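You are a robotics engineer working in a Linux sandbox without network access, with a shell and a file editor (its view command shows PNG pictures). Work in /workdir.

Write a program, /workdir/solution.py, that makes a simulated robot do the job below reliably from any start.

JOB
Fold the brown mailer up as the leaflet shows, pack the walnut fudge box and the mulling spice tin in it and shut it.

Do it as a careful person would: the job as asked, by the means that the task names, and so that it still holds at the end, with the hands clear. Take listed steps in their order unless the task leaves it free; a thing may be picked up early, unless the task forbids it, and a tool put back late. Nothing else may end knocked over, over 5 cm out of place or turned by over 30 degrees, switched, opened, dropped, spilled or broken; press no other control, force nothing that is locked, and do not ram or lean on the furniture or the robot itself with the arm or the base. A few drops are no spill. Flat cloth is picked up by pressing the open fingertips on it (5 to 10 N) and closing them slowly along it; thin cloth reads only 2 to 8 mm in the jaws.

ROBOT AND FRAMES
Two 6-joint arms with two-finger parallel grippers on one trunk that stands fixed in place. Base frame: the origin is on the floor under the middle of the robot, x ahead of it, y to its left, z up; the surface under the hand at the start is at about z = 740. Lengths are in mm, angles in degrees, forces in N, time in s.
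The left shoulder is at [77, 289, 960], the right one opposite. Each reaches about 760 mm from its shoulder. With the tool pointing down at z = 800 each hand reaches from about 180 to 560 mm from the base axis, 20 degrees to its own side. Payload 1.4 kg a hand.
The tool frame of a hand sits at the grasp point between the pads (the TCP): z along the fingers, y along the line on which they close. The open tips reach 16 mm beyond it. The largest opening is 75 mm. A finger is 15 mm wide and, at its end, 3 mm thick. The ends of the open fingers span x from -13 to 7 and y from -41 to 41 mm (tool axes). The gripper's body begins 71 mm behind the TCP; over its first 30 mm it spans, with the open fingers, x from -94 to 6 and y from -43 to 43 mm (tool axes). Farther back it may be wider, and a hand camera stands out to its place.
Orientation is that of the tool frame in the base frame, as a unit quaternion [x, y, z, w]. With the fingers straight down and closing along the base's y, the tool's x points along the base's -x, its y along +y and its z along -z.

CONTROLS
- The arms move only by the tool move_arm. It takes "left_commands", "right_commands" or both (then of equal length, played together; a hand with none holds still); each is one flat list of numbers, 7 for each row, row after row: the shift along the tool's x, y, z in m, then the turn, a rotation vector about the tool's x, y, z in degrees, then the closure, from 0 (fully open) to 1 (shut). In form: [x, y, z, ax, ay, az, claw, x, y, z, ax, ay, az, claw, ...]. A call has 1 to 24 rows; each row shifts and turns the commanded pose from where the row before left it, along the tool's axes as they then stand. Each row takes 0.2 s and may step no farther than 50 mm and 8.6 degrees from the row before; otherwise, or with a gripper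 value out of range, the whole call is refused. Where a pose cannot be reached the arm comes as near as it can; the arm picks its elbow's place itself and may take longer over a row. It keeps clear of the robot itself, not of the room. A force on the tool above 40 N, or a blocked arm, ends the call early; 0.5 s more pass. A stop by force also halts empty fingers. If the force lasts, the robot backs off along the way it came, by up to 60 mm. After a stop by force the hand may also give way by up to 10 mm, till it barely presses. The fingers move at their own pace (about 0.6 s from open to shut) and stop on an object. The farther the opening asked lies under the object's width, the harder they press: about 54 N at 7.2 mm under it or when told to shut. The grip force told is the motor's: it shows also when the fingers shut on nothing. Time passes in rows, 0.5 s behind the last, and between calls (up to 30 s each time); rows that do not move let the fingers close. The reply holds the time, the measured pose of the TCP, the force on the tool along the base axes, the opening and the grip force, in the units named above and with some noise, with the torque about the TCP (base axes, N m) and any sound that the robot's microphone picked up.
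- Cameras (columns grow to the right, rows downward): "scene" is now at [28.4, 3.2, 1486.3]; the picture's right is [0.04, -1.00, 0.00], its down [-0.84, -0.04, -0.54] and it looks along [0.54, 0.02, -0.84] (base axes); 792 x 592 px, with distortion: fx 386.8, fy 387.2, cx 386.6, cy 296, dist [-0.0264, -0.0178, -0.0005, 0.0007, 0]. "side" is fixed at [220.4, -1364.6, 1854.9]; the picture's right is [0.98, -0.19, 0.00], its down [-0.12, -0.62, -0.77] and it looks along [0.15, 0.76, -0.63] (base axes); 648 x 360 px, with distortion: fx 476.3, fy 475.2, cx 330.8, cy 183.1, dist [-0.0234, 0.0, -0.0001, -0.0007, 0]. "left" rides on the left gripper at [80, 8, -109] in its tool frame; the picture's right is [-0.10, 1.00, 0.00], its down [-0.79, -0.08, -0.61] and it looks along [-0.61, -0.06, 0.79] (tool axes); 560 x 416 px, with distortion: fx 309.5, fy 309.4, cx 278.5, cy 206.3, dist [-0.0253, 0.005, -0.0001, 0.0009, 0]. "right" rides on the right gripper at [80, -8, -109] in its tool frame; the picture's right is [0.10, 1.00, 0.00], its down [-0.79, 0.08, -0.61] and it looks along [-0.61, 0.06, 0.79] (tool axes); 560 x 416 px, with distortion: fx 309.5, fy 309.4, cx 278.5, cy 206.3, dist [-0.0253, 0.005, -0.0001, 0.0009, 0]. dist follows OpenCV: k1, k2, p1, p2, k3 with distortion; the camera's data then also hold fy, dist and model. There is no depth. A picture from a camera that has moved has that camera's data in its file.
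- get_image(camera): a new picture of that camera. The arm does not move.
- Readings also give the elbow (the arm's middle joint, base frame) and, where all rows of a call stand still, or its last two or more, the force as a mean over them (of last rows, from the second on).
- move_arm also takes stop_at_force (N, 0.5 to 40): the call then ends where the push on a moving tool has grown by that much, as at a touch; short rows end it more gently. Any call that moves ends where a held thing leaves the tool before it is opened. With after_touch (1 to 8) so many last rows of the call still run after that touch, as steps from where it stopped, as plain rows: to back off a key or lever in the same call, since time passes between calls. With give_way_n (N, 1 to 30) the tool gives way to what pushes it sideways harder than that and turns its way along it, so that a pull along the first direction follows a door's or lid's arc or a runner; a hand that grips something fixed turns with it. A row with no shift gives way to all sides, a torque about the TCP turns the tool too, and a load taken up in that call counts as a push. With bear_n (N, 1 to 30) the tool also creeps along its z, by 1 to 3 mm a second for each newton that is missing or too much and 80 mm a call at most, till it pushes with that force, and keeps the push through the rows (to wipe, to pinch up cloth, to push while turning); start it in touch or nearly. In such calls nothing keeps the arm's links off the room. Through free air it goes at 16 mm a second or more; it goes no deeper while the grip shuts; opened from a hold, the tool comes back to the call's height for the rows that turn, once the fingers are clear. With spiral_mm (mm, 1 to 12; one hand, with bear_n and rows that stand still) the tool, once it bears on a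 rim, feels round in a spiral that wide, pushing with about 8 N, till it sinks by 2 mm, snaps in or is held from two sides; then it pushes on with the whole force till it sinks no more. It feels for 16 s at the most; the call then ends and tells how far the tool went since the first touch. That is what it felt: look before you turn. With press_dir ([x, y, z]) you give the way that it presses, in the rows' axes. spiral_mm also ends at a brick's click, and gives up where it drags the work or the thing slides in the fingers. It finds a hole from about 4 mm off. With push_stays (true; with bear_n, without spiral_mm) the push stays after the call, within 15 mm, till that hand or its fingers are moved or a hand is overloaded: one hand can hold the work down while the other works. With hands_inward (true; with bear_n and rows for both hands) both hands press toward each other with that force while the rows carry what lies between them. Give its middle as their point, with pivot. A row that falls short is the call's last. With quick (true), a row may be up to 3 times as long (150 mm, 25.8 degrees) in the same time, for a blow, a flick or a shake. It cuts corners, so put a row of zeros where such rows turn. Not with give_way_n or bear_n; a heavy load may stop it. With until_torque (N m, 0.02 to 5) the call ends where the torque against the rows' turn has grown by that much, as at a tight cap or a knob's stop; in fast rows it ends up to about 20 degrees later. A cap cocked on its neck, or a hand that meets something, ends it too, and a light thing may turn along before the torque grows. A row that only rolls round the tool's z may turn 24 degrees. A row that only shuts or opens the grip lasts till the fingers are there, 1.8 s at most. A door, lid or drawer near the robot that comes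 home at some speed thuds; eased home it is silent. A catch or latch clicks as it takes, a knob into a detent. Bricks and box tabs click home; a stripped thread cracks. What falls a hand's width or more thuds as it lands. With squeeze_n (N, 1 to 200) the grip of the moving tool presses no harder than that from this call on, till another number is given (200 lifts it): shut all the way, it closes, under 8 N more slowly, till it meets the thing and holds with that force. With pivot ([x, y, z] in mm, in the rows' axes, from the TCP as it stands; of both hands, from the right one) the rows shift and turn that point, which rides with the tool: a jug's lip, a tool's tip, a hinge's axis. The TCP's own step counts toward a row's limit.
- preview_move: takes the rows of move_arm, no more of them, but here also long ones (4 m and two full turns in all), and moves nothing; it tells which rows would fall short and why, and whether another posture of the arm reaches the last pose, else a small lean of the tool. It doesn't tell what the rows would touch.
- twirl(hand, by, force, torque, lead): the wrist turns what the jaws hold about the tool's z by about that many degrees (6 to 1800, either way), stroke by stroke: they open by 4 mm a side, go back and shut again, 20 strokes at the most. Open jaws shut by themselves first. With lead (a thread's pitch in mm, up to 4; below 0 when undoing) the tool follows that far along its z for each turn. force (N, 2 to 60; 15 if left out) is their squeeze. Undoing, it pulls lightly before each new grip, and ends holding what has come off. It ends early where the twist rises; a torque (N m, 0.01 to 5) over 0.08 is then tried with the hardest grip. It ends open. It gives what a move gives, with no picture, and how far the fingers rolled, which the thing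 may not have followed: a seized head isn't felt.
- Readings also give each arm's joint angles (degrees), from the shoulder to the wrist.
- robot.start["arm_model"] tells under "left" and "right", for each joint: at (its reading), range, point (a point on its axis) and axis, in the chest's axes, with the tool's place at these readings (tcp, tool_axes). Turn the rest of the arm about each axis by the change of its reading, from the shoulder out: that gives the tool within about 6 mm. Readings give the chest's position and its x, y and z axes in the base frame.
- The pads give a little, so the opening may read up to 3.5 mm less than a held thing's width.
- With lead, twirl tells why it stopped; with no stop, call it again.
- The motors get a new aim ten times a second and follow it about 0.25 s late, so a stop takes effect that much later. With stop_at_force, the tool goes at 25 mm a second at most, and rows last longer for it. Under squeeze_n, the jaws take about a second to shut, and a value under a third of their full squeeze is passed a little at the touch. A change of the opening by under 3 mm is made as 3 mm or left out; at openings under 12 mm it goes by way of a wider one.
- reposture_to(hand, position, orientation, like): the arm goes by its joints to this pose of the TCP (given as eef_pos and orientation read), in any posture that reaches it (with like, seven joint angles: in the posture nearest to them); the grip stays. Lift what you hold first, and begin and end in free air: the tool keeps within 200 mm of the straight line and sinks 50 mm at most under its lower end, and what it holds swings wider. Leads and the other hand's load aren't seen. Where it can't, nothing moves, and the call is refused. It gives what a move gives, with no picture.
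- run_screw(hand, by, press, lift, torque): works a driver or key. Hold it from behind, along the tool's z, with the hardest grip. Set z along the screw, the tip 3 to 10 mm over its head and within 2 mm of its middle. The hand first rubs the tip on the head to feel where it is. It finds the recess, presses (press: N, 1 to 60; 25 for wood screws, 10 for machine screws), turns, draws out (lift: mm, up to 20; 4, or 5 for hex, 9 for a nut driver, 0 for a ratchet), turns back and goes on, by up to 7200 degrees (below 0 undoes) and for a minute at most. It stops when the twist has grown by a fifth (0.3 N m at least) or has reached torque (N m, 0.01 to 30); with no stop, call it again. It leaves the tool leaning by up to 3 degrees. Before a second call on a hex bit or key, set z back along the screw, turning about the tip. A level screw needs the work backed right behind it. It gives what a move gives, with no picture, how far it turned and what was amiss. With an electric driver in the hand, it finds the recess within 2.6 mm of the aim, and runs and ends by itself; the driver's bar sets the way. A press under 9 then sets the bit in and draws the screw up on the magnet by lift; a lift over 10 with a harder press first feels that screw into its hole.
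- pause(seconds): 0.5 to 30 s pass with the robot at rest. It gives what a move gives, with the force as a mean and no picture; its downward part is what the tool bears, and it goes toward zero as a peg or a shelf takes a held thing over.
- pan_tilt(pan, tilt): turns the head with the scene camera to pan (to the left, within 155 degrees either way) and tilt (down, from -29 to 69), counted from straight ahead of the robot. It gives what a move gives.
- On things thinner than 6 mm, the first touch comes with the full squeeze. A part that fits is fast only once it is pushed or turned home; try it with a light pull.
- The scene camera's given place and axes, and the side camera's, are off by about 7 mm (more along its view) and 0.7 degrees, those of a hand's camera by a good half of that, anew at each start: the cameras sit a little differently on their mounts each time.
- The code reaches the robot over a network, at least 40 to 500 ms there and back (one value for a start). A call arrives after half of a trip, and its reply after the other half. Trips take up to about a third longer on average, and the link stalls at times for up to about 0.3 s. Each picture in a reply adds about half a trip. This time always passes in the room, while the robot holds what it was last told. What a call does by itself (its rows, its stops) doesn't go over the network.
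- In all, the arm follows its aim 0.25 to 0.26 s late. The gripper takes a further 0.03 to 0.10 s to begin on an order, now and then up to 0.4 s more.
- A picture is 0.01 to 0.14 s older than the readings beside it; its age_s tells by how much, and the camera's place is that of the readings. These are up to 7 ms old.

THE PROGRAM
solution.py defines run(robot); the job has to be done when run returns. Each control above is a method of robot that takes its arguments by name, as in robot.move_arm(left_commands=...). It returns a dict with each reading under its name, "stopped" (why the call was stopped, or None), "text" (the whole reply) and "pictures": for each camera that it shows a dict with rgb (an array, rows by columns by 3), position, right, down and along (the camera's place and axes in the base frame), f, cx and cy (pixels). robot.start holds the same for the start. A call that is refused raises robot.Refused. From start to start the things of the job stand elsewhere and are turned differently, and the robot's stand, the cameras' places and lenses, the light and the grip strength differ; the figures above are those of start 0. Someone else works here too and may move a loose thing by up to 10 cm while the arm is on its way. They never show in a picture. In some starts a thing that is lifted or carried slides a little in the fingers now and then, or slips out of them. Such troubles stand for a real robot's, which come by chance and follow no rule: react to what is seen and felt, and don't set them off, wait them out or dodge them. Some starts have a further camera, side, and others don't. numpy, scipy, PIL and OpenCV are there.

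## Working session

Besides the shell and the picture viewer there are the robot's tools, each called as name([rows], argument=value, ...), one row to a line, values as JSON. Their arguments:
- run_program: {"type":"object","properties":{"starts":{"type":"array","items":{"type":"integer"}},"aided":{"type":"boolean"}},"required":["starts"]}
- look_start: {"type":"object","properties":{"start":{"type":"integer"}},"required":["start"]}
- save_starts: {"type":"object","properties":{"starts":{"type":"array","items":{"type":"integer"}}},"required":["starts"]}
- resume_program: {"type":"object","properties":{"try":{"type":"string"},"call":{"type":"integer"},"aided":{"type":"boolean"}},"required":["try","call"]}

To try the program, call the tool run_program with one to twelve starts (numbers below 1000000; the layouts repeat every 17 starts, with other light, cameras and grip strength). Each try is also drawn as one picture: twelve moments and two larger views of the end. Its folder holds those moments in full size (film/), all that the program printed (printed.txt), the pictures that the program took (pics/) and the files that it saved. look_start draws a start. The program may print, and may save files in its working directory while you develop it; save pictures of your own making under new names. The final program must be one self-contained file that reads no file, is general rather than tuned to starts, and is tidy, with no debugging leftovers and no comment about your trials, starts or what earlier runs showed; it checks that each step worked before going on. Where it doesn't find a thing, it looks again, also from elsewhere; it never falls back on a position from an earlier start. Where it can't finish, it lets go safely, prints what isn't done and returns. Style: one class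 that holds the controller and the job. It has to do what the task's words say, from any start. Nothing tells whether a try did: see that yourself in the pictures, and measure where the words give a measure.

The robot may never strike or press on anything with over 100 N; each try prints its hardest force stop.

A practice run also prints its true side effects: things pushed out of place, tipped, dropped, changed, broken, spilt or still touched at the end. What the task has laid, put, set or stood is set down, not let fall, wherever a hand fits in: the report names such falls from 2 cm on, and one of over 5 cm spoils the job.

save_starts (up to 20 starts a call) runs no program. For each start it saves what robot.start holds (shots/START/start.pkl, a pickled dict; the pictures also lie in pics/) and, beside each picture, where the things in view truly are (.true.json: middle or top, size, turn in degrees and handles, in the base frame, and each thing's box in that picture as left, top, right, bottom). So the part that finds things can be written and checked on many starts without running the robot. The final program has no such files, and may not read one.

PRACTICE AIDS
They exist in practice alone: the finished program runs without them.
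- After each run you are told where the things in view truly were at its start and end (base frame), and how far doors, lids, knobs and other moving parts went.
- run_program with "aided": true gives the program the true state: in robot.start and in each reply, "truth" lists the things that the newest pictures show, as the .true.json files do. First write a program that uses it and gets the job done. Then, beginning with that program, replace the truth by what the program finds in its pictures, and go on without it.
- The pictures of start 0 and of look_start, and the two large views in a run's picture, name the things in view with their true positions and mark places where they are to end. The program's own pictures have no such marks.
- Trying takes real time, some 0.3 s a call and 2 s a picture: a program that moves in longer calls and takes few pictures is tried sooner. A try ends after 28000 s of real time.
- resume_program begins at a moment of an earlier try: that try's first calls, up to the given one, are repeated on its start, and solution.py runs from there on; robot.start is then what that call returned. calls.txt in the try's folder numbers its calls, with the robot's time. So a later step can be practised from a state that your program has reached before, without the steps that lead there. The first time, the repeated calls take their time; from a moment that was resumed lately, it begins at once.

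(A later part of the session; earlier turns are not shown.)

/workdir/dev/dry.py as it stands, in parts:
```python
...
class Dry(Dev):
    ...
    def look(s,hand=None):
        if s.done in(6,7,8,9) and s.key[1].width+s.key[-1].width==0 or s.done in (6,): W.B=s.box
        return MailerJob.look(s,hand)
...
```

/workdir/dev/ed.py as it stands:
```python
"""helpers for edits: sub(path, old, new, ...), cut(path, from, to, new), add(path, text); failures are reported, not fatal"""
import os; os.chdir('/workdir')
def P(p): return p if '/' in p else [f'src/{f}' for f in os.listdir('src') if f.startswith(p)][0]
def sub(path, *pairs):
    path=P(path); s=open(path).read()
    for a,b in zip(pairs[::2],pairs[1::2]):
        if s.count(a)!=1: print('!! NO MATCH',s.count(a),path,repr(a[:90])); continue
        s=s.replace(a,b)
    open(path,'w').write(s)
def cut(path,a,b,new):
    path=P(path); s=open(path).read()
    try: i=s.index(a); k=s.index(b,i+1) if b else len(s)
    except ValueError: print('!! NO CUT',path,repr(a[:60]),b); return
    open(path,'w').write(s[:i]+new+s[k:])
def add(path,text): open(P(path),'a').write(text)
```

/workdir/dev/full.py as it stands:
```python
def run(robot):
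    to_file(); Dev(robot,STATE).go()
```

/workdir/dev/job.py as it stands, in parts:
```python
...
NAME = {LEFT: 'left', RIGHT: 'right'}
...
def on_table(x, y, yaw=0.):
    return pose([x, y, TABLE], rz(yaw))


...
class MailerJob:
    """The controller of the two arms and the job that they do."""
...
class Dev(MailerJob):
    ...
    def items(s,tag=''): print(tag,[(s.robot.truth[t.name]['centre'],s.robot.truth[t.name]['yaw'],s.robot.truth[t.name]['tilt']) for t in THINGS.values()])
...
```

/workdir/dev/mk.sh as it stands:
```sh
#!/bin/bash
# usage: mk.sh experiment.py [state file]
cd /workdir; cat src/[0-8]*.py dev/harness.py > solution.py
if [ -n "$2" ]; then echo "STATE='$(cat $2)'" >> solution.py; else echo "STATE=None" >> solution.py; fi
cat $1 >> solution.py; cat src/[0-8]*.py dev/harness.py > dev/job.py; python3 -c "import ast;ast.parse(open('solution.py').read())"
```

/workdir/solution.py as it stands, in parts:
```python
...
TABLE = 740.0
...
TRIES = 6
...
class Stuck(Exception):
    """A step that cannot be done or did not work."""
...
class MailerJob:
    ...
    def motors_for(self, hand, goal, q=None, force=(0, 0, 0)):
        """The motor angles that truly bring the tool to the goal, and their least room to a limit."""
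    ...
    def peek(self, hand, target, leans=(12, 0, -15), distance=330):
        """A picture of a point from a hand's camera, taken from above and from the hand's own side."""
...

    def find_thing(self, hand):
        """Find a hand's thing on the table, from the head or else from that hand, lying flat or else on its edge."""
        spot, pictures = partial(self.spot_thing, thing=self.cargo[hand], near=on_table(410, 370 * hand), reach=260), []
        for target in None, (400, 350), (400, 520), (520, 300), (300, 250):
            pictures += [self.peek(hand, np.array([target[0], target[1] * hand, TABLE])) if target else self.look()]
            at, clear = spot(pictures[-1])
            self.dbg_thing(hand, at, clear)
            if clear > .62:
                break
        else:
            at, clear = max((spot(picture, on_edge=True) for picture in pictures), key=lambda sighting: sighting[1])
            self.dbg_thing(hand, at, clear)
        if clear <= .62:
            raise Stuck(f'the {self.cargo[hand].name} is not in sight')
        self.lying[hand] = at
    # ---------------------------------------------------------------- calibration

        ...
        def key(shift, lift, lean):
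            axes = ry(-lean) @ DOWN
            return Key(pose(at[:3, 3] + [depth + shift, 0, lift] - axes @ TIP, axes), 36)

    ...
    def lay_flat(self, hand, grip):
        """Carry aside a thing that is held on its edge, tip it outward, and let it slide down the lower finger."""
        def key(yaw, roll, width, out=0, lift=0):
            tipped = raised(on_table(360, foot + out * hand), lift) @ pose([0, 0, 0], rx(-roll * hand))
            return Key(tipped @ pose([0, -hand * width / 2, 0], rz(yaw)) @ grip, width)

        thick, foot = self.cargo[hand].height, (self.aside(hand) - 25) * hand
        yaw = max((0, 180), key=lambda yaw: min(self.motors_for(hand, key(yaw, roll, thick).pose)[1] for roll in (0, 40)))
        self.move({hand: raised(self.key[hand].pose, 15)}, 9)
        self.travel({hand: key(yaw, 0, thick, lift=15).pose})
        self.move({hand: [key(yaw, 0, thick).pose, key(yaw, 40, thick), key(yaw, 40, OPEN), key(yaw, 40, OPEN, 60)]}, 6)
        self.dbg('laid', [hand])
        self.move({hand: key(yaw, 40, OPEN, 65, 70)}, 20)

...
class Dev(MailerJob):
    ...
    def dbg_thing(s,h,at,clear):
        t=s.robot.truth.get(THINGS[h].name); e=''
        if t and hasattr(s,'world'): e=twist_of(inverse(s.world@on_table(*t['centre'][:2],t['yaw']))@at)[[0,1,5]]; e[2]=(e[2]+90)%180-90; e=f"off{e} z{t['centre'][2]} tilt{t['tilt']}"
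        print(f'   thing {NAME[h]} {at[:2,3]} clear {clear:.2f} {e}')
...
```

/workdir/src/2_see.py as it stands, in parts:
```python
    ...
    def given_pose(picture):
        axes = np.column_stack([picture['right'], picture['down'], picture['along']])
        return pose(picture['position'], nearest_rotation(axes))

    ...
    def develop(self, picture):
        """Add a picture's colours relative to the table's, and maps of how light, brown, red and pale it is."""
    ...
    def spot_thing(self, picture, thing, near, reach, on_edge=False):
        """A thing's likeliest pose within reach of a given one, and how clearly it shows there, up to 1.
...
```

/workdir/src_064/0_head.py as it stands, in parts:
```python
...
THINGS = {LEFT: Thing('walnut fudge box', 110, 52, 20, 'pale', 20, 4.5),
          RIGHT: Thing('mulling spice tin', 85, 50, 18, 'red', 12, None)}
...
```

View /workdir/tmp/pk.png

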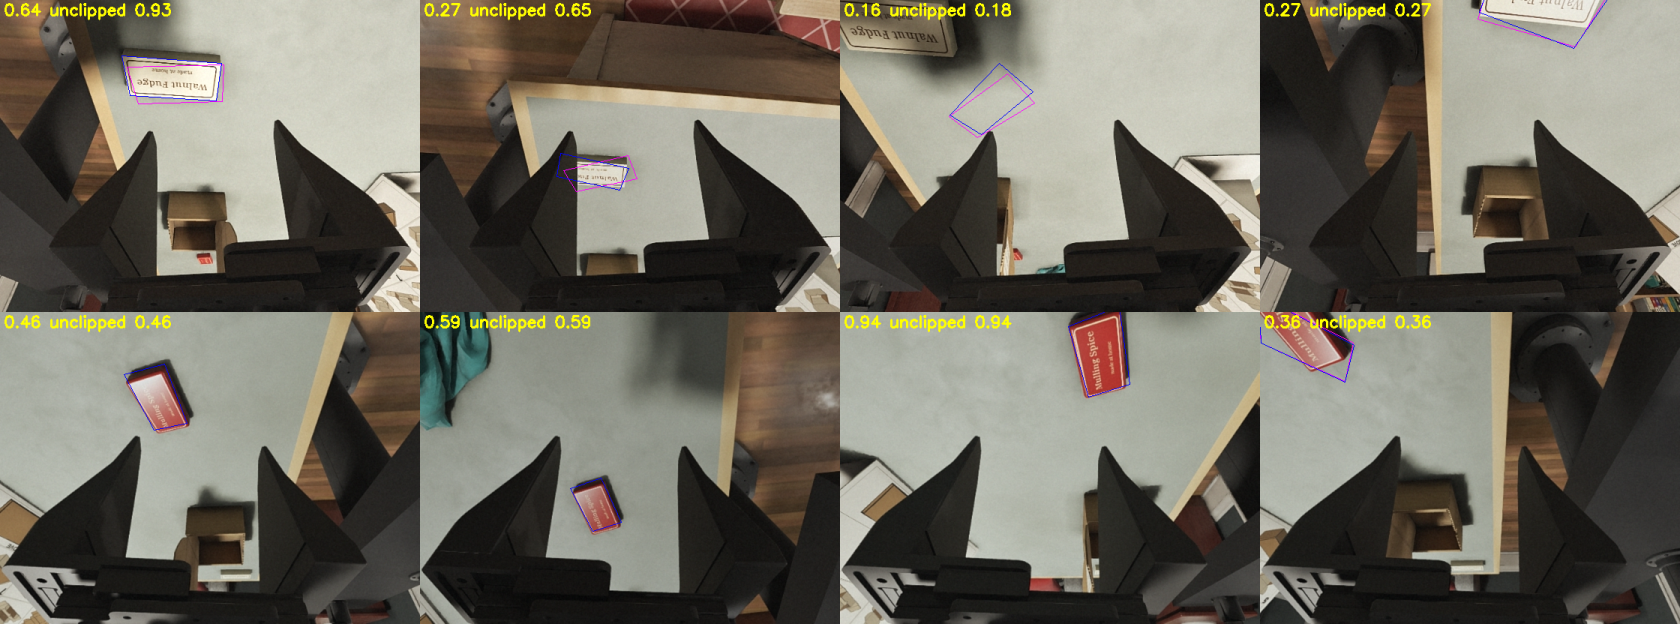

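```bash
cd /workdir/dev; cat > /tmp/t6.py <<'EOF'
from fake import *
import glob, pickle
from multiprocessing import Pool
j=MailerJob.__new__(MailerJob)
import json
from PIL import Image
def load(g):
    p=json.load(open(g[:-3]+'json')); p['rgb']=np.array(Image.open(g).convert('RGB')); p['pose']=j.given_pose(p); return p
def work(f):
    G=sorted(glob.glob(f+'/pics/*_scene.png')); s=j.develop(load(G[3])); out=[]
    for h,t in THINGS.items():
        T,c=j.spot_thing(s,t,on_table(410,370*h),260)
        for g in sorted(glob.glob(f+f'/pics/*_{NAME[h]}.png'))[1:12:2]:
            e=j.develop(load(g)); at,c=j.spot_thing(e,t,on_table(410,370*h),260)
            out.append((h,np.linalg.norm((at-T)[:2,3])<60,float(c),g[-32:]))
    return out
R=sum(Pool(4).map(work,sorted(glob.glob('/workdir/runs/084_start*')+glob.glob('/workdir/runs/080_start*'))),[])
for h in NAME:
    for true in (True,False):
        A=np.sort([r[2] for r in R if r[0]==h and r[1]==true]); print(THINGS[h].name,'true' if true else 'false',len(A),np.percentile(A,[10,25,50,75,90])*100,A[-4:]*100)
EOF
PYTHONPATH=.:$PYTHONPATH timeout 560 python3 /tmp/t6.py
```

```text
walnut fudge box true 12 [ 0.   3.6 26.  88.1 91.3] [87.8 89.  91.6 92.5]
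walnut fudge box false 126 [ 0.   0.  14.3 22.6 33.2] [56.  57.2 59.1 79.4]
mulling spice tin true 20 [ 0.   0.   6.8 40.4 58.9] [53.5 58.4 62.9 68.3]
mulling spice tin false 118 [ 0.   0.1  4.4  8.5 13.5] [18.2 18.6 24.8 40.4]
```

```bash
cd /workdir/dev; cat > /tmp/e.py <<'EOF'
from ed import *
cut('2_see','    def find_thing(self, hand):',None,'''    def find_thing(self, hand):
        """Find a hand's thing on the table: from the head, lying flat or on its edge, or else from that hand."""
        def sightings():
            picture, search = self.look(), (self.cargo[hand], on_table(410, 370 * hand), 260)
            yield self.spot_thing(picture, *search)
            yield self.spot_thing(picture, *search, on_edge=True)
            for x, y in (400, 350), (400, 520), (520, 300), (300, 250):
                yield self.spot_thing(self.peek(hand, np.array([x, y * hand, TABLE])), *search)

        for at, clear in sightings():
            self.dbg_thing(hand, at, clear)
            if clear > .62:
                self.lying[hand] = at
                return
        raise Stuck(f'the {self.cargo[hand].name} is not in sight')
''')
sub('4_things','''        yaw = max((0, 180), key=lambda yaw: min(self.motors_for(hand, key(yaw, roll, thick).pose)[1] for roll in (0, 40)))
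''','''        yaw = max((0, 180), key=lambda yaw: self.motors_for(hand, key(yaw, 40, thick).pose)[1])
''')
EOF
PYTHONPATH=.:$PYTHONPATH python3 /tmp/e.py; ./mk.sh dev/full.py; python3 dry.py 4 2>&1 | tail -1 | tail -c 200; python3 final.py; cd ..; diff tmp/solution_084.py solution.py; cp -r src src_088
```

```text
urvey 0.94  wingL=96 | survey 0.89  wingR=96 | survey 0.94  lid=90 tuck=90 | LOG 1:1 2:1 3:1 4:1 5:1 6:1 7:1 8:1 9:1 10:1 11:1 12:1 13:1 14:1 15:1 16:1 17:1 t 727.2 | LOG  done 17 t 727.2 | sim | 727
1639 lines
22c22
< TRIES = 5
---
> TRIES = 6
524c524
<     def search(self, picture, values, outline, outward, start, reach, swing, inset=0, steps=(9, 3, 1)):
---
>     def search(self, picture, values, outline, outward, start, reach, swing, inset=0, steps=(9, 3, 1), tall=False):
527c527,530
<         The outline has a row of points for each of its sides."""
---
>         The outline has a row of points for each of its sides. On a tall thing the map may also fall at its foot."""
>         def probe(points, way):
>             return self.sample(picture, values, place(at, points + outward * way) + shifts[:, None, None])
> 
533,535c536,538
<                 inside, outside = (
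<                     self.sample(picture, values, place(at, outline + outward * way) + shifts[:, None, None])
<                     for way in (-max(margin, inset), margin))
---
>                 inside, outside = probe(outline, -max(margin, inset)), probe(outline, margin)
>                 if tall:
>                     outside = np.minimum(outside, probe(outline * [1, 1, 0], margin))
543c546
<     def spot_thing(self, picture, thing, near, reach):
---
>     def spot_thing(self, picture, thing, near, reach, on_edge=False):
546c549,551
<         From close by, a frame printed on it is the better mark, since the hand's shadow does not hide it."""
---
>         From close by, a frame printed on it is the better mark, since the hand's shadow does not hide it.
>         In a wide search it has to outdo the table, or a gap between dark things could pass for it."""
>         values = np.maximum(picture[thing.look], -.4 if reach > 100 else -np.inf)
548a554,556
>         if on_edge:
>             outline = outline * [thing.length / 2, thing.height / 2, 0] + [0, 0, thing.width]
>             return self.search(picture, np.maximum(values, 0), outline, outward, near, reach, 90, tall=True)
555c563
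<         return self.search(picture, picture[thing.look], outline + [0, 0, thing.level], outward, near, reach, 90, 13)
---
>         return self.search(picture, values, outline + [0, 0, thing.level], outward, near, reach, 90, 13)
724,727c732,740
<         """Find a hand's thing on the table, with the head's camera or else with that hand's."""
<         for target in None, (400, 350), (400, 520), (520, 300), (300, 250):
<             picture = self.peek(hand, np.array([target[0], target[1] * hand, TABLE])) if target else self.look()
<             at, clear = self.spot_thing(picture, self.cargo[hand], on_table(410, 370 * hand), 260)
---
>         """Find a hand's thing on the table: from the head, lying flat or on its edge, or else from that hand."""
>         def sightings():
>             picture, search = self.look(), (self.cargo[hand], on_table(410, 370 * hand), 260)
>             yield self.spot_thing(picture, *search)
>             yield self.spot_thing(picture, *search, on_edge=True)
>             for x, y in (400, 350), (400, 520), (520, 300), (300, 250):
>                 yield self.spot_thing(self.peek(hand, np.array([x, y * hand, TABLE])), *search)
> 
>         for at, clear in sightings():
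866a880,897
>     def aside(self, hand):
>         """How far to a hand's side there is free room for its thing."""
>         outline = place(self.box, on_panels(self.folds, *silhouette(np.array([0, 0, 1000.]), self.folds, 20)[:2]))
>         return np.max(outline[np.abs(outline[:, 0] - 360) < 85, 1] * hand + 55, initial=385)
> 
>     def lay_flat(self, hand, grip):
>         """Carry aside a thing that is held on its edge, tip it outward, and let it slide down the lower finger."""
>         def key(yaw, roll, width, out=0, lift=0):
>             tipped = raised(on_table(360, foot + out * hand), lift) @ pose([0, 0, 0], rx(-roll * hand))
>             return Key(tipped @ pose([0, -hand * width / 2, 0], rz(yaw)) @ grip, width)
> 
>         thick, foot = self.cargo[hand].height, (self.aside(hand) - 25) * hand
>         yaw = max((0, 180), key=lambda yaw: self.motors_for(hand, key(yaw, 40, thick).pose)[1])
>         self.move({hand: raised(self.key[hand].pose, 15)}, 9)
>         self.travel({hand: key(yaw, 0, thick, lift=15).pose})
>         self.move({hand: [key(yaw, 0, thick).pose, key(yaw, 40, thick), key(yaw, 40, OPEN), key(yaw, 40, OPEN, 60)]}, 6)
>         self.move({hand: key(yaw, 40, OPEN, 65, 70)}, 20)
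> 
884c915
<         self.hold(grips, 4, 35, squeeze_n=10)
---
>         self.hold(grips, 4, 0, squeeze_n=10)
885a917,920
>         for hand in grips:
>             if abs(self.opening(hand) - self.cargo[hand].height + 1) < 5:
>                 self.lay_flat(hand, grips[hand])
>                 raise Stuck(f'the {self.cargo[hand].name} stood on its edge')
916d950
<         blank = place(self.box, silhouette(np.array([0, 0, 1000.]), {}, 20)[1])
920c954
<             aside = max(385, (blank[np.abs(blank[:, 0] - 360) < 85, 1] * hand).max() + 55)
---
>             aside = self.aside(hand)
```

run_program(starts=[131,132,133,134,135,136,137,138,139,140,141,142])

```text
start 131: the program ran to its end; ended at 1237 s after 719 calls; force stops 1, the hardest at 40 N; side effects: none; picture: runs/088_start131/film.png
truly, at the start (base frame, mm): brown mailer middle [325.0, 164.0, 741.0], turned -85.0 degrees; walnut fudge box middle [372.0, 461.0, 750.0], turned -97.0 degrees; brown mailer inside top [329.0, 165.0, 743.0], turned -85.0 degrees; mulling spice tin middle [345.0, -169.0, 749.0], turned -118.0 degrees; brown mailer right front ear middle [247.0, 36.0, 741.0], turned to -0.0 degrees (shut 90.0, open 0.0); brown mailer right outer wall middle [336.0, 35.0, 741.0], turned to -0.0 degrees (shut 90.0, open 0.0); brown mailer right wall top middle [339.0, 0.0, 741.0], turned to 0.0 degrees (shut 90.0, open 0.0); brown mailer right inner wall middle [342.0, -34.0, 741.0], turned to 0.0 degrees (shut 90.0, open 0.0); brown mailer front wall middle [235.0, 157.0, 741.0], turned to 0.0 degrees (shut 90.0, open 0.0); brown mailer right back ear middle [424.0, 51.0, 741.0], turned to 0.0 degrees (shut 90.0, open 0.0); brown mailer left wall top middle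 [311.0, 329.0, 741.0], turned to 0.0 degrees (shut 90.0, open 0.0); brown mailer left inner wall middle [308.0, 363.0, 741.0], turned to 0.0 degrees (shut 90.0, open 0.0); brown mailer back wall middle [415.0, 172.0, 741.0], turned to -0.0 degrees (shut 90.0, open 0.0); brown mailer left outer wall middle [314.0, 294.0, 741.0], turned to -0.0 degrees (shut 90.0, open 0.0); brown mailer left front ear middle [226.0, 277.0, 741.0], turned to -0.0 degrees (shut 90.0, open 0.0); brown mailer left back ear middle [403.0, 293.0, 741.0], turned to 0.0 degrees (shut 90.0, open 0.0)
truly, at the end (base frame, mm): brown mailer middle [395.0, -7.0, 741.0], turned -88.0 degrees; walnut fudge box middle [372.0, 461.0, 750.0], turned -97.0 degrees; brown mailer inside top [398.0, -6.0, 743.0], turned -88.0 degrees; mulling spice tin middle [355.0, -373.0, 749.0], turned -180.0 degrees; teal t-shirt middle [556.0, -429.0, 774.0], its own corners (two of the hem, then the upper outer ends) [[557.0, -498.0, 742.0], [557.0, -441.0, 741.0], [650.0, -401.0, 741.0], [475.0, -488.0, 745.0]], the middle of its top edge [562.0, -338.0, 741.0], 21% lying open; brown mailer left inner wall middle [387.0, 181.0, 774.0], turned to 0.2 degrees (shut 90.0, open 0.0); brown mailer right lid wing middle [461.0, -114.0, 863.0], turned to -7.5 degrees (shut 90.0, open 0.0); brown mailer left wall top middle [388.0, 157.0, 750.0], turned to 40.2 degrees (shut 90.0, open 0.0); brown mailer right wall top middle [398.0, -102.0, 805.0], turned to 89.5 degrees (shut 90.0, open 0.0); brown mailer right front ear middle [366.0, -103.0, 772.0], turned to 89.5 degrees (shut 90.0, open 0.0); brown mailer right outer wall middle [398.0, -105.0, 773.0], turned to 89.6 degrees (shut 90.0, open 0.0); brown mailer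 right inner wall middle [398.0, -98.0, 774.0], turned to 89.9 degrees (shut 90.0, open 0.0); brown mailer left lid wing middle [453.0, 106.0, 863.0], turned to -9.2 degrees (shut 90.0, open 0.0); brown mailer right back ear middle [430.0, -100.0, 771.0], turned to 89.5 degrees (shut 90.0, open 0.0); brown mailer left outer wall middle [389.0, 123.0, 744.0], turned to 5.0 degrees (shut 90.0, open 0.0); brown mailer left front ear middle [356.0, 95.0, 772.0], turned to 71.0 degrees (shut 90.0, open 0.0)
truly, parts that move: brown mailer right front ear turns from 90 (shut) to 0 (open) degrees: -0 at the start, -10.6 to 161.1 on the way, 89.5 at the end; brown mailer right outer wall turns from 90 (shut) to 0 (open) degrees: -0 at the start, -4.6 to 90.6 on the way, 89.6 at the end; brown mailer right wall top turns from 90 (shut) to 0 (open) degrees: 0 at the start, 0 to 89.9 on the way, 89.5 at the end; brown mailer right inner wall turns from 90 (shut) to 0 (open) degrees: 0 at the start, 0 to 108.1 on the way, 89.9 at the end; brown mailer front wall turns from 90 (shut) to 0 (open) degrees: 0 at the start, 0 to 141.4 on the way, 89.9 at the end; brown mailer right back ear turns from 90 (shut) to 0 (open) degrees: 0 at the start, 0 to 156.4 on the way, 89.5 at the end; brown mailer left wall top turns from 90 (shut) to 0 (open) degrees: 0 at the start, 0 to 40.9 on the way, 40.2 at the end; brown mailer left inner wall turns from 90 (shut) to 0 (open) degrees: 0 at the start, -0.7 to 4.2 on the way, 0.2 at the end
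raise the front wall: a move was cut short (stopped in row 9 (left hand): the force on the tool passed its limit at 40 N (the readings are from after the stop); the commanded pose is now the measured one)
lock the left side wall: the tabs do not click home
lock the left side wall: the tabs do not click home
lock the left side wall: the tabs do not click home
lock the left side wall: the tabs do not click home
lock the left side wall: the tabs do not click home
lock the left side wall: the tabs do not click home
Stopped, because it did not work in 6 tries. Not done: lock the left side wall, press the side walls home, pack the walnut fudge box, pack the mulling spice tin, fold the tuck flap, fold the left wing, fold the right wing, shut the lid.

start 132: the program ran to its end; ended at 955 s after 536 calls; force stops 0; side effects: none; picture: runs/088_start132/film.png
truly, at the start (base frame, mm): brown mailer middle [303.0, -9.0, 741.0], turned -91.0 degrees; walnut fudge box middle [345.0, 327.0, 750.0], turned -78.0 degrees; brown mailer inside top [307.0, -9.0, 743.0], turned -91.0 degrees; mulling spice tin middle [355.0, -322.0, 749.0], turned -82.0 degrees; brown mailer left outer wall middle [305.0, 121.0, 741.0], turned to -0.0 degrees (shut 90.0, open 0.0); brown mailer right back ear middle [390.0, -131.0, 741.0], turned to 0.0 degrees (shut 90.0, open 0.0); brown mailer left wall top middle [305.0, 156.0, 741.0], turned to 0.0 degrees (shut 90.0, open 0.0); brown mailer right wall top middle [300.0, -174.0, 741.0], turned to 0.0 degrees (shut 90.0, open 0.0); brown mailer right outer wall middle [301.0, -139.0, 741.0], turned to -0.0 degrees (shut 90.0, open 0.0); brown mailer left back ear middle [394.0, 111.0, 741.0], turned to 0.0 degrees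 (shut 90.0, open 0.0); brown mailer right inner wall middle [299.0, -208.0, 741.0], turned to 0.0 degrees (shut 90.0, open 0.0); brown mailer left inner wall middle [306.0, 190.0, 741.0], turned to 0.0 degrees (shut 90.0, open 0.0); brown mailer left front ear middle [216.0, 114.0, 741.0], turned to -0.0 degrees (shut 90.0, open 0.0); brown mailer back wall middle [393.0, -10.0, 741.0], turned to -0.0 degrees (shut 90.0, open 0.0); brown mailer right lid wing middle [481.0, -122.0, 741.0], turned to 0.0 degrees (shut 90.0, open 0.0); brown mailer front wall middle [212.0, -7.0, 741.0], turned to 0.0 degrees (shut 90.0, open 0.0)
truly, at the end (base frame, mm): brown mailer middle [400.0, 4.0, 741.0], turned -88.0 degrees; walnut fudge box middle [409.0, 6.0, 753.0], turned -88.0 degrees; brown mailer inside top [404.0, 4.0, 743.0], turned -88.0 degrees; mulling spice tin middle [410.0, 2.0, 772.0], turned 91.0 degrees; teal t-shirt middle [556.0, -579.0, 774.0], its own corners (two of the hem, then the upper outer ends) [[556.0, -648.0, 742.0], [557.0, -591.0, 741.0], [650.0, -551.0, 741.0], [475.0, -638.0, 745.0]], the middle of its top edge [562.0, -488.0, 741.0], 21% lying open; brown mailer left wall top middle [398.0, 99.0, 804.0], turned to 92.9 degrees (shut 90.0, open 0.0); brown mailer right wall top middle [403.0, -91.0, 804.0], turned to 93.8 degrees (shut 90.0, open 0.0); brown mailer left front ear middle [364.0, 98.0, 772.0], turned to 89.5 degrees (shut 90.0, open 0.0); brown mailer right front ear middle [370.0, -92.0, 772.0], turned to 89.5 degrees (shut 90.0, open 0.0); brown mailer left outer wall middle [397.0, 103.0, 773.0], turned to 89.6 degrees (shut 90.0, open 0.0); brown mailer right outer wall middle [403.0, -94.0, 773.0], turned to 89.6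 degrees (shut 90.0, open 0.0); brown mailer left inner wall middle [398.0, 95.0, 773.0], turned to 86.4 degrees (shut 90.0, open 0.0); brown mailer right inner wall middle [403.0, -87.0, 773.0], turned to 85.6 degrees (shut 90.0, open 0.0); brown mailer left lid wing middle [398.0, 89.0, 779.0], turned to 95.7 degrees (shut 90.0, open 0.0); brown mailer right lid wing middle [403.0, -82.0, 779.0], turned to 92.3 degrees (shut 90.0, open 0.0); brown mailer left back ear middle [430.0, 100.0, 771.0], turned to 89.5 degrees (shut 90.0, open 0.0)
truly, parts that move: brown mailer left outer wall turns from 90 (shut) to 0 (open) degrees: -0 at the start, -4.7 to 90.4 on the way, 89.6 at the end; brown mailer right back ear turns from 90 (shut) to 0 (open) degrees: 0 at the start, -1.3 to 152.9 on the way, 89.5 at the end; brown mailer left wall top turns from 90 (shut) to 0 (open) degrees: 0 at the start, 0 to 99.3 on the way, 92.9 at the end; brown mailer right wall top turns from 90 (shut) to 0 (open) degrees: 0 at the start, 0 to 94.9 on the way, 93.8 at the end; brown mailer right outer wall turns from 90 (shut) to 0 (open) degrees: -0 at the start, -0.7 to 90.5 on the way, 89.6 at the end; brown mailer left back ear turns from 90 (shut) to 0 (open) degrees: 0 at the start, -0.2 to 153.8 on the way, 89.5 at the end; brown mailer right inner wall turns from 90 (shut) to 0 (open) degrees: 0 at the start, 0 to 109 on the way, 85.6 at the end; brown mailer left inner wall turns from 90 (shut) to 0 (open) degrees: 0 at the start, 0 to 102 on the way, 86.4 at the end
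The mailer is folded, packed and shut.

start 133: the program ran to its end; ended at 1325 s after 592 calls; force stops 0; side effects: none; picture: runs/088_start133/film.png
truly, at the start (base frame, mm): brown mailer middle [449.0, -8.0, 741.0], turned -80.0 degrees; walnut fudge box middle [451.0, 338.0, 750.0], turned -81.0 degrees; brown mailer inside top [453.0, -7.0, 743.0], turned -80.0 degrees; mulling spice tin middle [464.0, -319.0, 749.0], turned -83.0 degrees; brown mailer left front ear middle [341.0, 97.0, 741.0], turned to -0.0 degrees (shut 90.0, open 0.0); brown mailer right front ear middle [382.0, -142.0, 741.0], turned to -0.0 degrees (shut 90.0, open 0.0); brown mailer left wall top middle [421.0, 155.0, 741.0], turned to 0.0 degrees (shut 90.0, open 0.0); brown mailer left outer wall middle [427.0, 121.0, 741.0], turned to -0.0 degrees (shut 90.0, open 0.0); brown mailer right wall top middle [477.0, -170.0, 741.0], turned to 0.0 degrees (shut 90.0, open 0.0); brown mailer right outer wall middle [471.0, -136.0, 741.0], turned to -0.0 degrees (shut 90.0, open 0.0); brown mailer left inner wall middle [416.0, 189.0, 741.0], turned to 0.0 degrees (shut 90.0, open 0.0); brown mailer right inner wall middle [483.0, -204.0, 741.0], turned to 0.0 degrees (shut 90.0, open 0.0); brown mailer front wall middle [360.0, -23.0, 741.0], turned to 0.0 degrees (shut 90.0, open 0.0); brown mailer left back ear middle [517.0, 127.0, 741.0], turned to 0.0 degrees (shut 90.0, open 0.0); brown mailer right back ear middle [558.0, -112.0, 741.0], turned to 0.0 degrees (shut 90.0, open 0.0); brown mailer back wall middle [539.0, 8.0, 741.0], turned to -0.0 degrees (shut 90.0, open 0.0)
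truly, at the end (base frame, mm): brown mailer middle [404.0, -7.0, 741.0], turned -89.0 degrees; walnut fudge box middle [415.0, -5.0, 753.0], turned -89.0 degrees; brown mailer left wall top middle [403.0, 88.0, 804.0], turned to 92.8 degrees (shut 90.0, open 0.0); brown mailer right wall top middle [405.0, -102.0, 804.0], turned to 93.7 degrees (shut 90.0, open 0.0); brown mailer left front ear middle [370.0, 88.0, 772.0], turned to 89.5 degrees (shut 90.0, open 0.0); brown mailer right front ear middle [372.0, -102.0, 772.0], turned to 89.5 degrees (shut 90.0, open 0.0); brown mailer left outer wall middle [403.0, 92.0, 773.0], turned to 89.6 degrees (shut 90.0, open 0.0); brown mailer right outer wall middle [405.0, -105.0, 773.0], turned to 89.6 degrees (shut 90.0, open 0.0); brown mailer left inner wall middle [403.0, 85.0, 773.0], turned to 86.5 degrees (shut 90.0, open 0.0); brown mailer left lid wing middle [404.0, 78.0, 779.0], turned to 94.4 degrees (shut 90.0, open 0.0); brown mailer right inner wall middle [405.0, -98.0, 773.0], turned to 85.7 degrees (shut 90.0, open 0.0); brown mailer right lid wing middle [405.0, -93.0, 779.0], turned to 92.8 degrees (shut 90.0, open 0.0); brown mailer left back ear middle [435.0, 89.0, 771.0], turned to 89.5 degrees (shut 90.0, open 0.0); brown mailer right back ear middle [437.0, -102.0, 771.0], turned to 89.5 degrees (shut 90.0, open 0.0); teal t-shirt middle [656.0, -579.0, 774.0], its own corners (two of the hem, then the upper outer ends) [[656.0, -648.0, 742.0], [657.0, -591.0, 741.0], [750.0, -551.0, 741.0], [575.0, -638.0, 745.0]], the middle of its top edge [662.0, -488.0, 741.0], 21% lying open
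truly, parts that move: brown mailer left front ear turns from 90 (shut) to 0 (open) degrees: -0 at the start, -11.4 to 155.5 on the way, 89.5 at the end; brown mailer right front ear turns from 90 (shut) to 0 (open) degrees: -0 at the start, -9.1 to 161.6 on the way, 89.5 at the end; brown mailer left wall top turns from 90 (shut) to 0 (open) degrees: 0 at the start, 0 to 99.5 on the way, 92.8 at the end; brown mailer left outer wall turns from 90 (shut) to 0 (open) degrees: -0 at the start, -1.4 to 90.4 on the way, 89.6 at the end; brown mailer right wall top turns from 90 (shut) to 0 (open) degrees: 0 at the start, 0 to 94.8 on the way, 93.7 at the end; brown mailer right outer wall turns from 90 (shut) to 0 (open) degrees: -0 at the start, -1.1 to 90.5 on the way, 89.6 at the end; brown mailer left inner wall turns from 90 (shut) to 0 (open) degrees: 0 at the start, 0 to 104.4 on the way, 86.5 at the end; brown mailer right inner wall turns from 90 (shut) to 0 (open) degrees: 0 at the start, 0 to 110.5 on the way, 85.7 at the end
The mailer is folded, packed and shut.

start 134: the program ran to its end; ended at 951 s after 537 calls; force stops 0; side effects: none; picture: runs/088_start134/film.png
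truly, at the start (base frame, mm): brown mailer middle [282.0, -49.0, 741.0], turned -109.0 degrees; walnut fudge box middle [312.0, 255.0, 750.0], turned -90.0 degrees; brown mailer inside top [285.0, -51.0, 743.0], turned -109.0 degrees; mulling spice tin middle [316.0, -357.0, 749.0], turned -82.0 degrees; brown mailer right back ear middle [326.0, -193.0, 741.0], turned to 0.0 degrees (shut 90.0, open 0.0); brown mailer right outer wall middle [239.0, -172.0, 741.0], turned to -0.0 degrees (shut 90.0, open 0.0); brown mailer left front ear middle [237.0, 94.0, 741.0], turned to -0.0 degrees (shut 90.0, open 0.0); brown mailer right wall top middle [227.0, -205.0, 741.0], turned to 0.0 degrees (shut 90.0, open 0.0); brown mailer left outer wall middle [324.0, 73.0, 741.0], turned to -0.0 degrees (shut 90.0, open 0.0); brown mailer left wall top middle [336.0, 106.0, 741.0], turned to 0.0 degrees (shut 90.0, open 0.0); brown mailer right inner wall middle [216.0, -237.0, 741.0], turned to 0.0 degrees (shut 90.0, open 0.0); brown mailer back wall middle [367.0, -79.0, 741.0], turned to -0.0 degrees (shut 90.0, open 0.0); brown mailer left inner wall middle [347.0, 139.0, 741.0], turned to 0.0 degrees (shut 90.0, open 0.0); brown mailer front wall middle [196.0, -20.0, 741.0], turned to 0.0 degrees (shut 90.0, open 0.0); brown mailer right lid wing middle [415.0, -213.0, 741.0], turned to 0.0 degrees (shut 90.0, open 0.0); brown mailer right front ear middle [157.0, -134.0, 741.0], turned to -0.0 degrees (shut 90.0, open 0.0)
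truly, at the end (base frame, mm): brown mailer middle [407.0, -3.0, 741.0], turned -90.0 degrees; walnut fudge box middle [417.0, -3.0, 753.0], turned -87.0 degrees; brown mailer inside top [411.0, -3.0, 743.0], turned -90.0 degrees; mulling spice tin middle [417.0, -6.0, 772.0], turned 90.0 degrees; teal t-shirt middle [506.0, -629.0, 774.0], its own corners (two of the hem, then the upper outer ends) [[506.0, -698.0, 742.0], [507.0, -641.0, 741.0], [600.0, -601.0, 741.0], [425.0, -688.0, 745.0]], the middle of its top edge [512.0, -538.0, 741.0], 21% lying open; brown mailer right wall top middle [407.0, -99.0, 804.0], turned to 92.9 degrees (shut 90.0, open 0.0); brown mailer left wall top middle [407.0, 92.0, 804.0], turned to 92.8 degrees (shut 90.0, open 0.0); brown mailer right front ear middle [374.0, -99.0, 772.0], turned to 89.5 degrees (shut 90.0, open 0.0); brown mailer left front ear middle [374.0, 92.0, 772.0], turned to 89.5 degrees (shut 90.0, open 0.0); brown mailer right outer wall middle [407.0, -102.0, 773.0], turned to 89.6 degrees (shut 90.0, open 0.0); brown mailer left outer wall middle [407.0, 95.0, 773.0], turned to 89.6 degrees (shut 90.0, open 0.0); brown mailer right inner wall middle [407.0, -95.0, 773.0], turned to 86.5 degrees (shut 90.0, open 0.0); brown mailer right lid wing middle [408.0, -90.0, 779.0], turned to 90.9 degrees (shut 90.0, open 0.0); brown mailer left inner wall middle [407.0, 88.0, 773.0], turned to 86.5 degrees (shut 90.0, open 0.0); brown mailer left lid wing middle [407.0, 82.0, 779.0], turned to 94.0 degrees (shut 90.0, open 0.0); brown mailer right back ear middle [440.0, -98.0, 771.0], turned to 89.5 degrees (shut 90.0, open 0.0)
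truly, parts that move: brown mailer right back ear turns from 90 (shut) to 0 (open) degrees: 0 at the start, -3.1 to 153.6 on the way, 89.5 at the end; brown mailer right outer wall turns from 90 (shut) to 0 (open) degrees: -0 at the start, -1 to 90.5 on the way, 89.6 at the end; brown mailer left front ear turns from 90 (shut) to 0 (open) degrees: -0 at the start, -13.7 to 160.5 on the way, 89.5 at the end; brown mailer right wall top turns from 90 (shut) to 0 (open) degrees: 0 at the start, 0 to 94.1 on the way, 92.9 at the end; brown mailer left outer wall turns from 90 (shut) to 0 (open) degrees: -0 at the start, -0.8 to 90.4 on the way, 89.6 at the end; brown mailer left wall top turns from 90 (shut) to 0 (open) degrees: 0 at the start, 0 to 99.2 on the way, 92.8 at the end; brown mailer right inner wall turns from 90 (shut) to 0 (open) degrees: 0 at the start, 0 to 122 on the way, 86.5 at the end; brown mailer back wall turns from 90 (shut) to 0 (open) degrees: -0 at the start, -0 to 129.3 on the way, 91.2 at the end
The mailer is folded, packed and shut.

start 135: the program ran to its end; ended at 907 s after 514 calls; force stops 0; side effects: none; picture: runs/088_start135/film.png
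truly, at the start (base frame, mm): brown mailer middle [333.0, 18.0, 741.0], turned -67.0 degrees; walnut fudge box middle [362.0, 380.0, 750.0], turned -79.0 degrees; brown mailer inside top [337.0, 20.0, 743.0], turned -67.0 degrees; mulling spice tin middle [371.0, -276.0, 749.0], turned -96.0 degrees; brown mailer right front ear middle [298.0, -128.0, 741.0], turned to -0.0 degrees (shut 90.0, open 0.0); brown mailer right outer wall middle [384.0, -101.0, 741.0], turned to -0.0 degrees (shut 90.0, open 0.0); brown mailer right wall top middle [397.0, -134.0, 741.0], turned to 0.0 degrees (shut 90.0, open 0.0); brown mailer front wall middle [250.0, -17.0, 741.0], turned to 0.0 degrees (shut 90.0, open 0.0); brown mailer right inner wall middle [411.0, -165.0, 741.0], turned to 0.0 degrees (shut 90.0, open 0.0); brown mailer right back ear middle [463.0, -59.0, 741.0], turned to 0.0 degrees (shut 90.0, open 0.0); brown mailer left outer wall middle [283.0, 138.0, 741.0], turned to -0.0 degrees (shut 90.0, open 0.0); brown mailer left wall top middle [270.0, 170.0, 741.0], turned to 0.0 degrees (shut 90.0, open 0.0); brown mailer left inner wall middle [256.0, 202.0, 741.0], turned to 0.0 degrees (shut 90.0, open 0.0); brown mailer back wall middle [417.0, 54.0, 741.0], turned to -0.0 degrees (shut 90.0, open 0.0); brown mailer left back ear middle [369.0, 165.0, 741.0], turned to 0.0 degrees (shut 90.0, open 0.0); brown mailer left front ear middle [204.0, 96.0, 741.0], turned to -0.0 degrees (shut 90.0, open 0.0)
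truly, at the end (base frame, mm): brown mailer middle [400.0, -8.0, 741.0], turned -90.0 degrees; walnut fudge box middle [411.0, -9.0, 753.0], turned -92.0 degrees; brown mailer inside top [404.0, -8.0, 743.0], turned -90.0 degrees; mulling spice tin middle [411.0, -9.0, 772.0], turned -91.0 degrees; teal t-shirt middle [556.0, -529.0, 774.0], its own corners (two of the hem, then the upper outer ends) [[556.0, -598.0, 742.0], [557.0, -541.0, 741.0], [650.0, -501.0, 741.0], [475.0, -588.0, 745.0]], the middle of its top edge [562.0, -438.0, 741.0], 21% lying open; brown mailer right wall top middle [400.0, -103.0, 804.0], turned to 91.8 degrees (shut 90.0, open 0.0); brown mailer left wall top middle [401.0, 87.0, 804.0], turned to 92.8 degrees (shut 90.0, open 0.0); brown mailer right front ear middle [366.0, -103.0, 772.0], turned to 89.5 degrees (shut 90.0, open 0.0); brown mailer left front ear middle [368.0, 88.0, 772.0], turned to 89.5 degrees (shut 90.0, open 0.0); brown mailer right outer wall middle [399.0, -106.0, 773.0], turned to 89.6 degrees (shut 90.0, open 0.0); brown mailer left outer wall middle [401.0, 91.0, 773.0], turned to 89.6 degrees (shut 90.0, open 0.0); brown mailer right inner wall middle [400.0, -99.0, 773.0], turned to 87.5 degrees (shut 90.0, open 0.0); brown mailer right lid wing middle [400.0, -94.0, 779.0], turned to 91.8 degrees (shut 90.0, open 0.0); brown mailer left inner wall middle [401.0, 84.0, 773.0], turned to 86.5 degrees (shut 90.0, open 0.0); brown mailer left lid wing middle [401.0, 77.0, 779.0], turned to 95.1 degrees (shut 90.0, open 0.0); brown mailer right back ear middle [432.0, -103.0, 771.0], turned to 89.5 degrees (shut 90.0, open 0.0)
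truly, parts that move: brown mailer right front ear turns from 90 (shut) to 0 (open) degrees: -0 at the start, -7.4 to 160.7 on the way, 89.5 at the end; brown mailer right outer wall turns from 90 (shut) to 0 (open) degrees: -0 at the start, -5.4 to 90.5 on the way, 89.6 at the end; brown mailer right wall top turns from 90 (shut) to 0 (open) degrees: 0 at the start, 0 to 93.2 on the way, 91.8 at the end; brown mailer front wall turns from 90 (shut) to 0 (open) degrees: 0 at the start, 0 to 139.9 on the way, 89.2 at the end; brown mailer right inner wall turns from 90 (shut) to 0 (open) degrees: 0 at the start, 0 to 111.4 on the way, 87.5 at the end; brown mailer right back ear turns from 90 (shut) to 0 (open) degrees: 0 at the start, 0 to 154.2 on the way, 89.5 at the end; brown mailer left outer wall turns from 90 (shut) to 0 (open) degrees: -0 at the start, -4.9 to 90.4 on the way, 89.6 at the end; brown mailer left wall top turns from 90 (shut) to 0 (open) degrees: 0 at the start, 0 to 99.2 on the way, 92.8 at the end
The mailer is folded, packed and shut.

start 136: the program ran to its end; ended at 1360 s after 662 calls; force stops 0; side effects: none; picture: runs/088_start136/film.png
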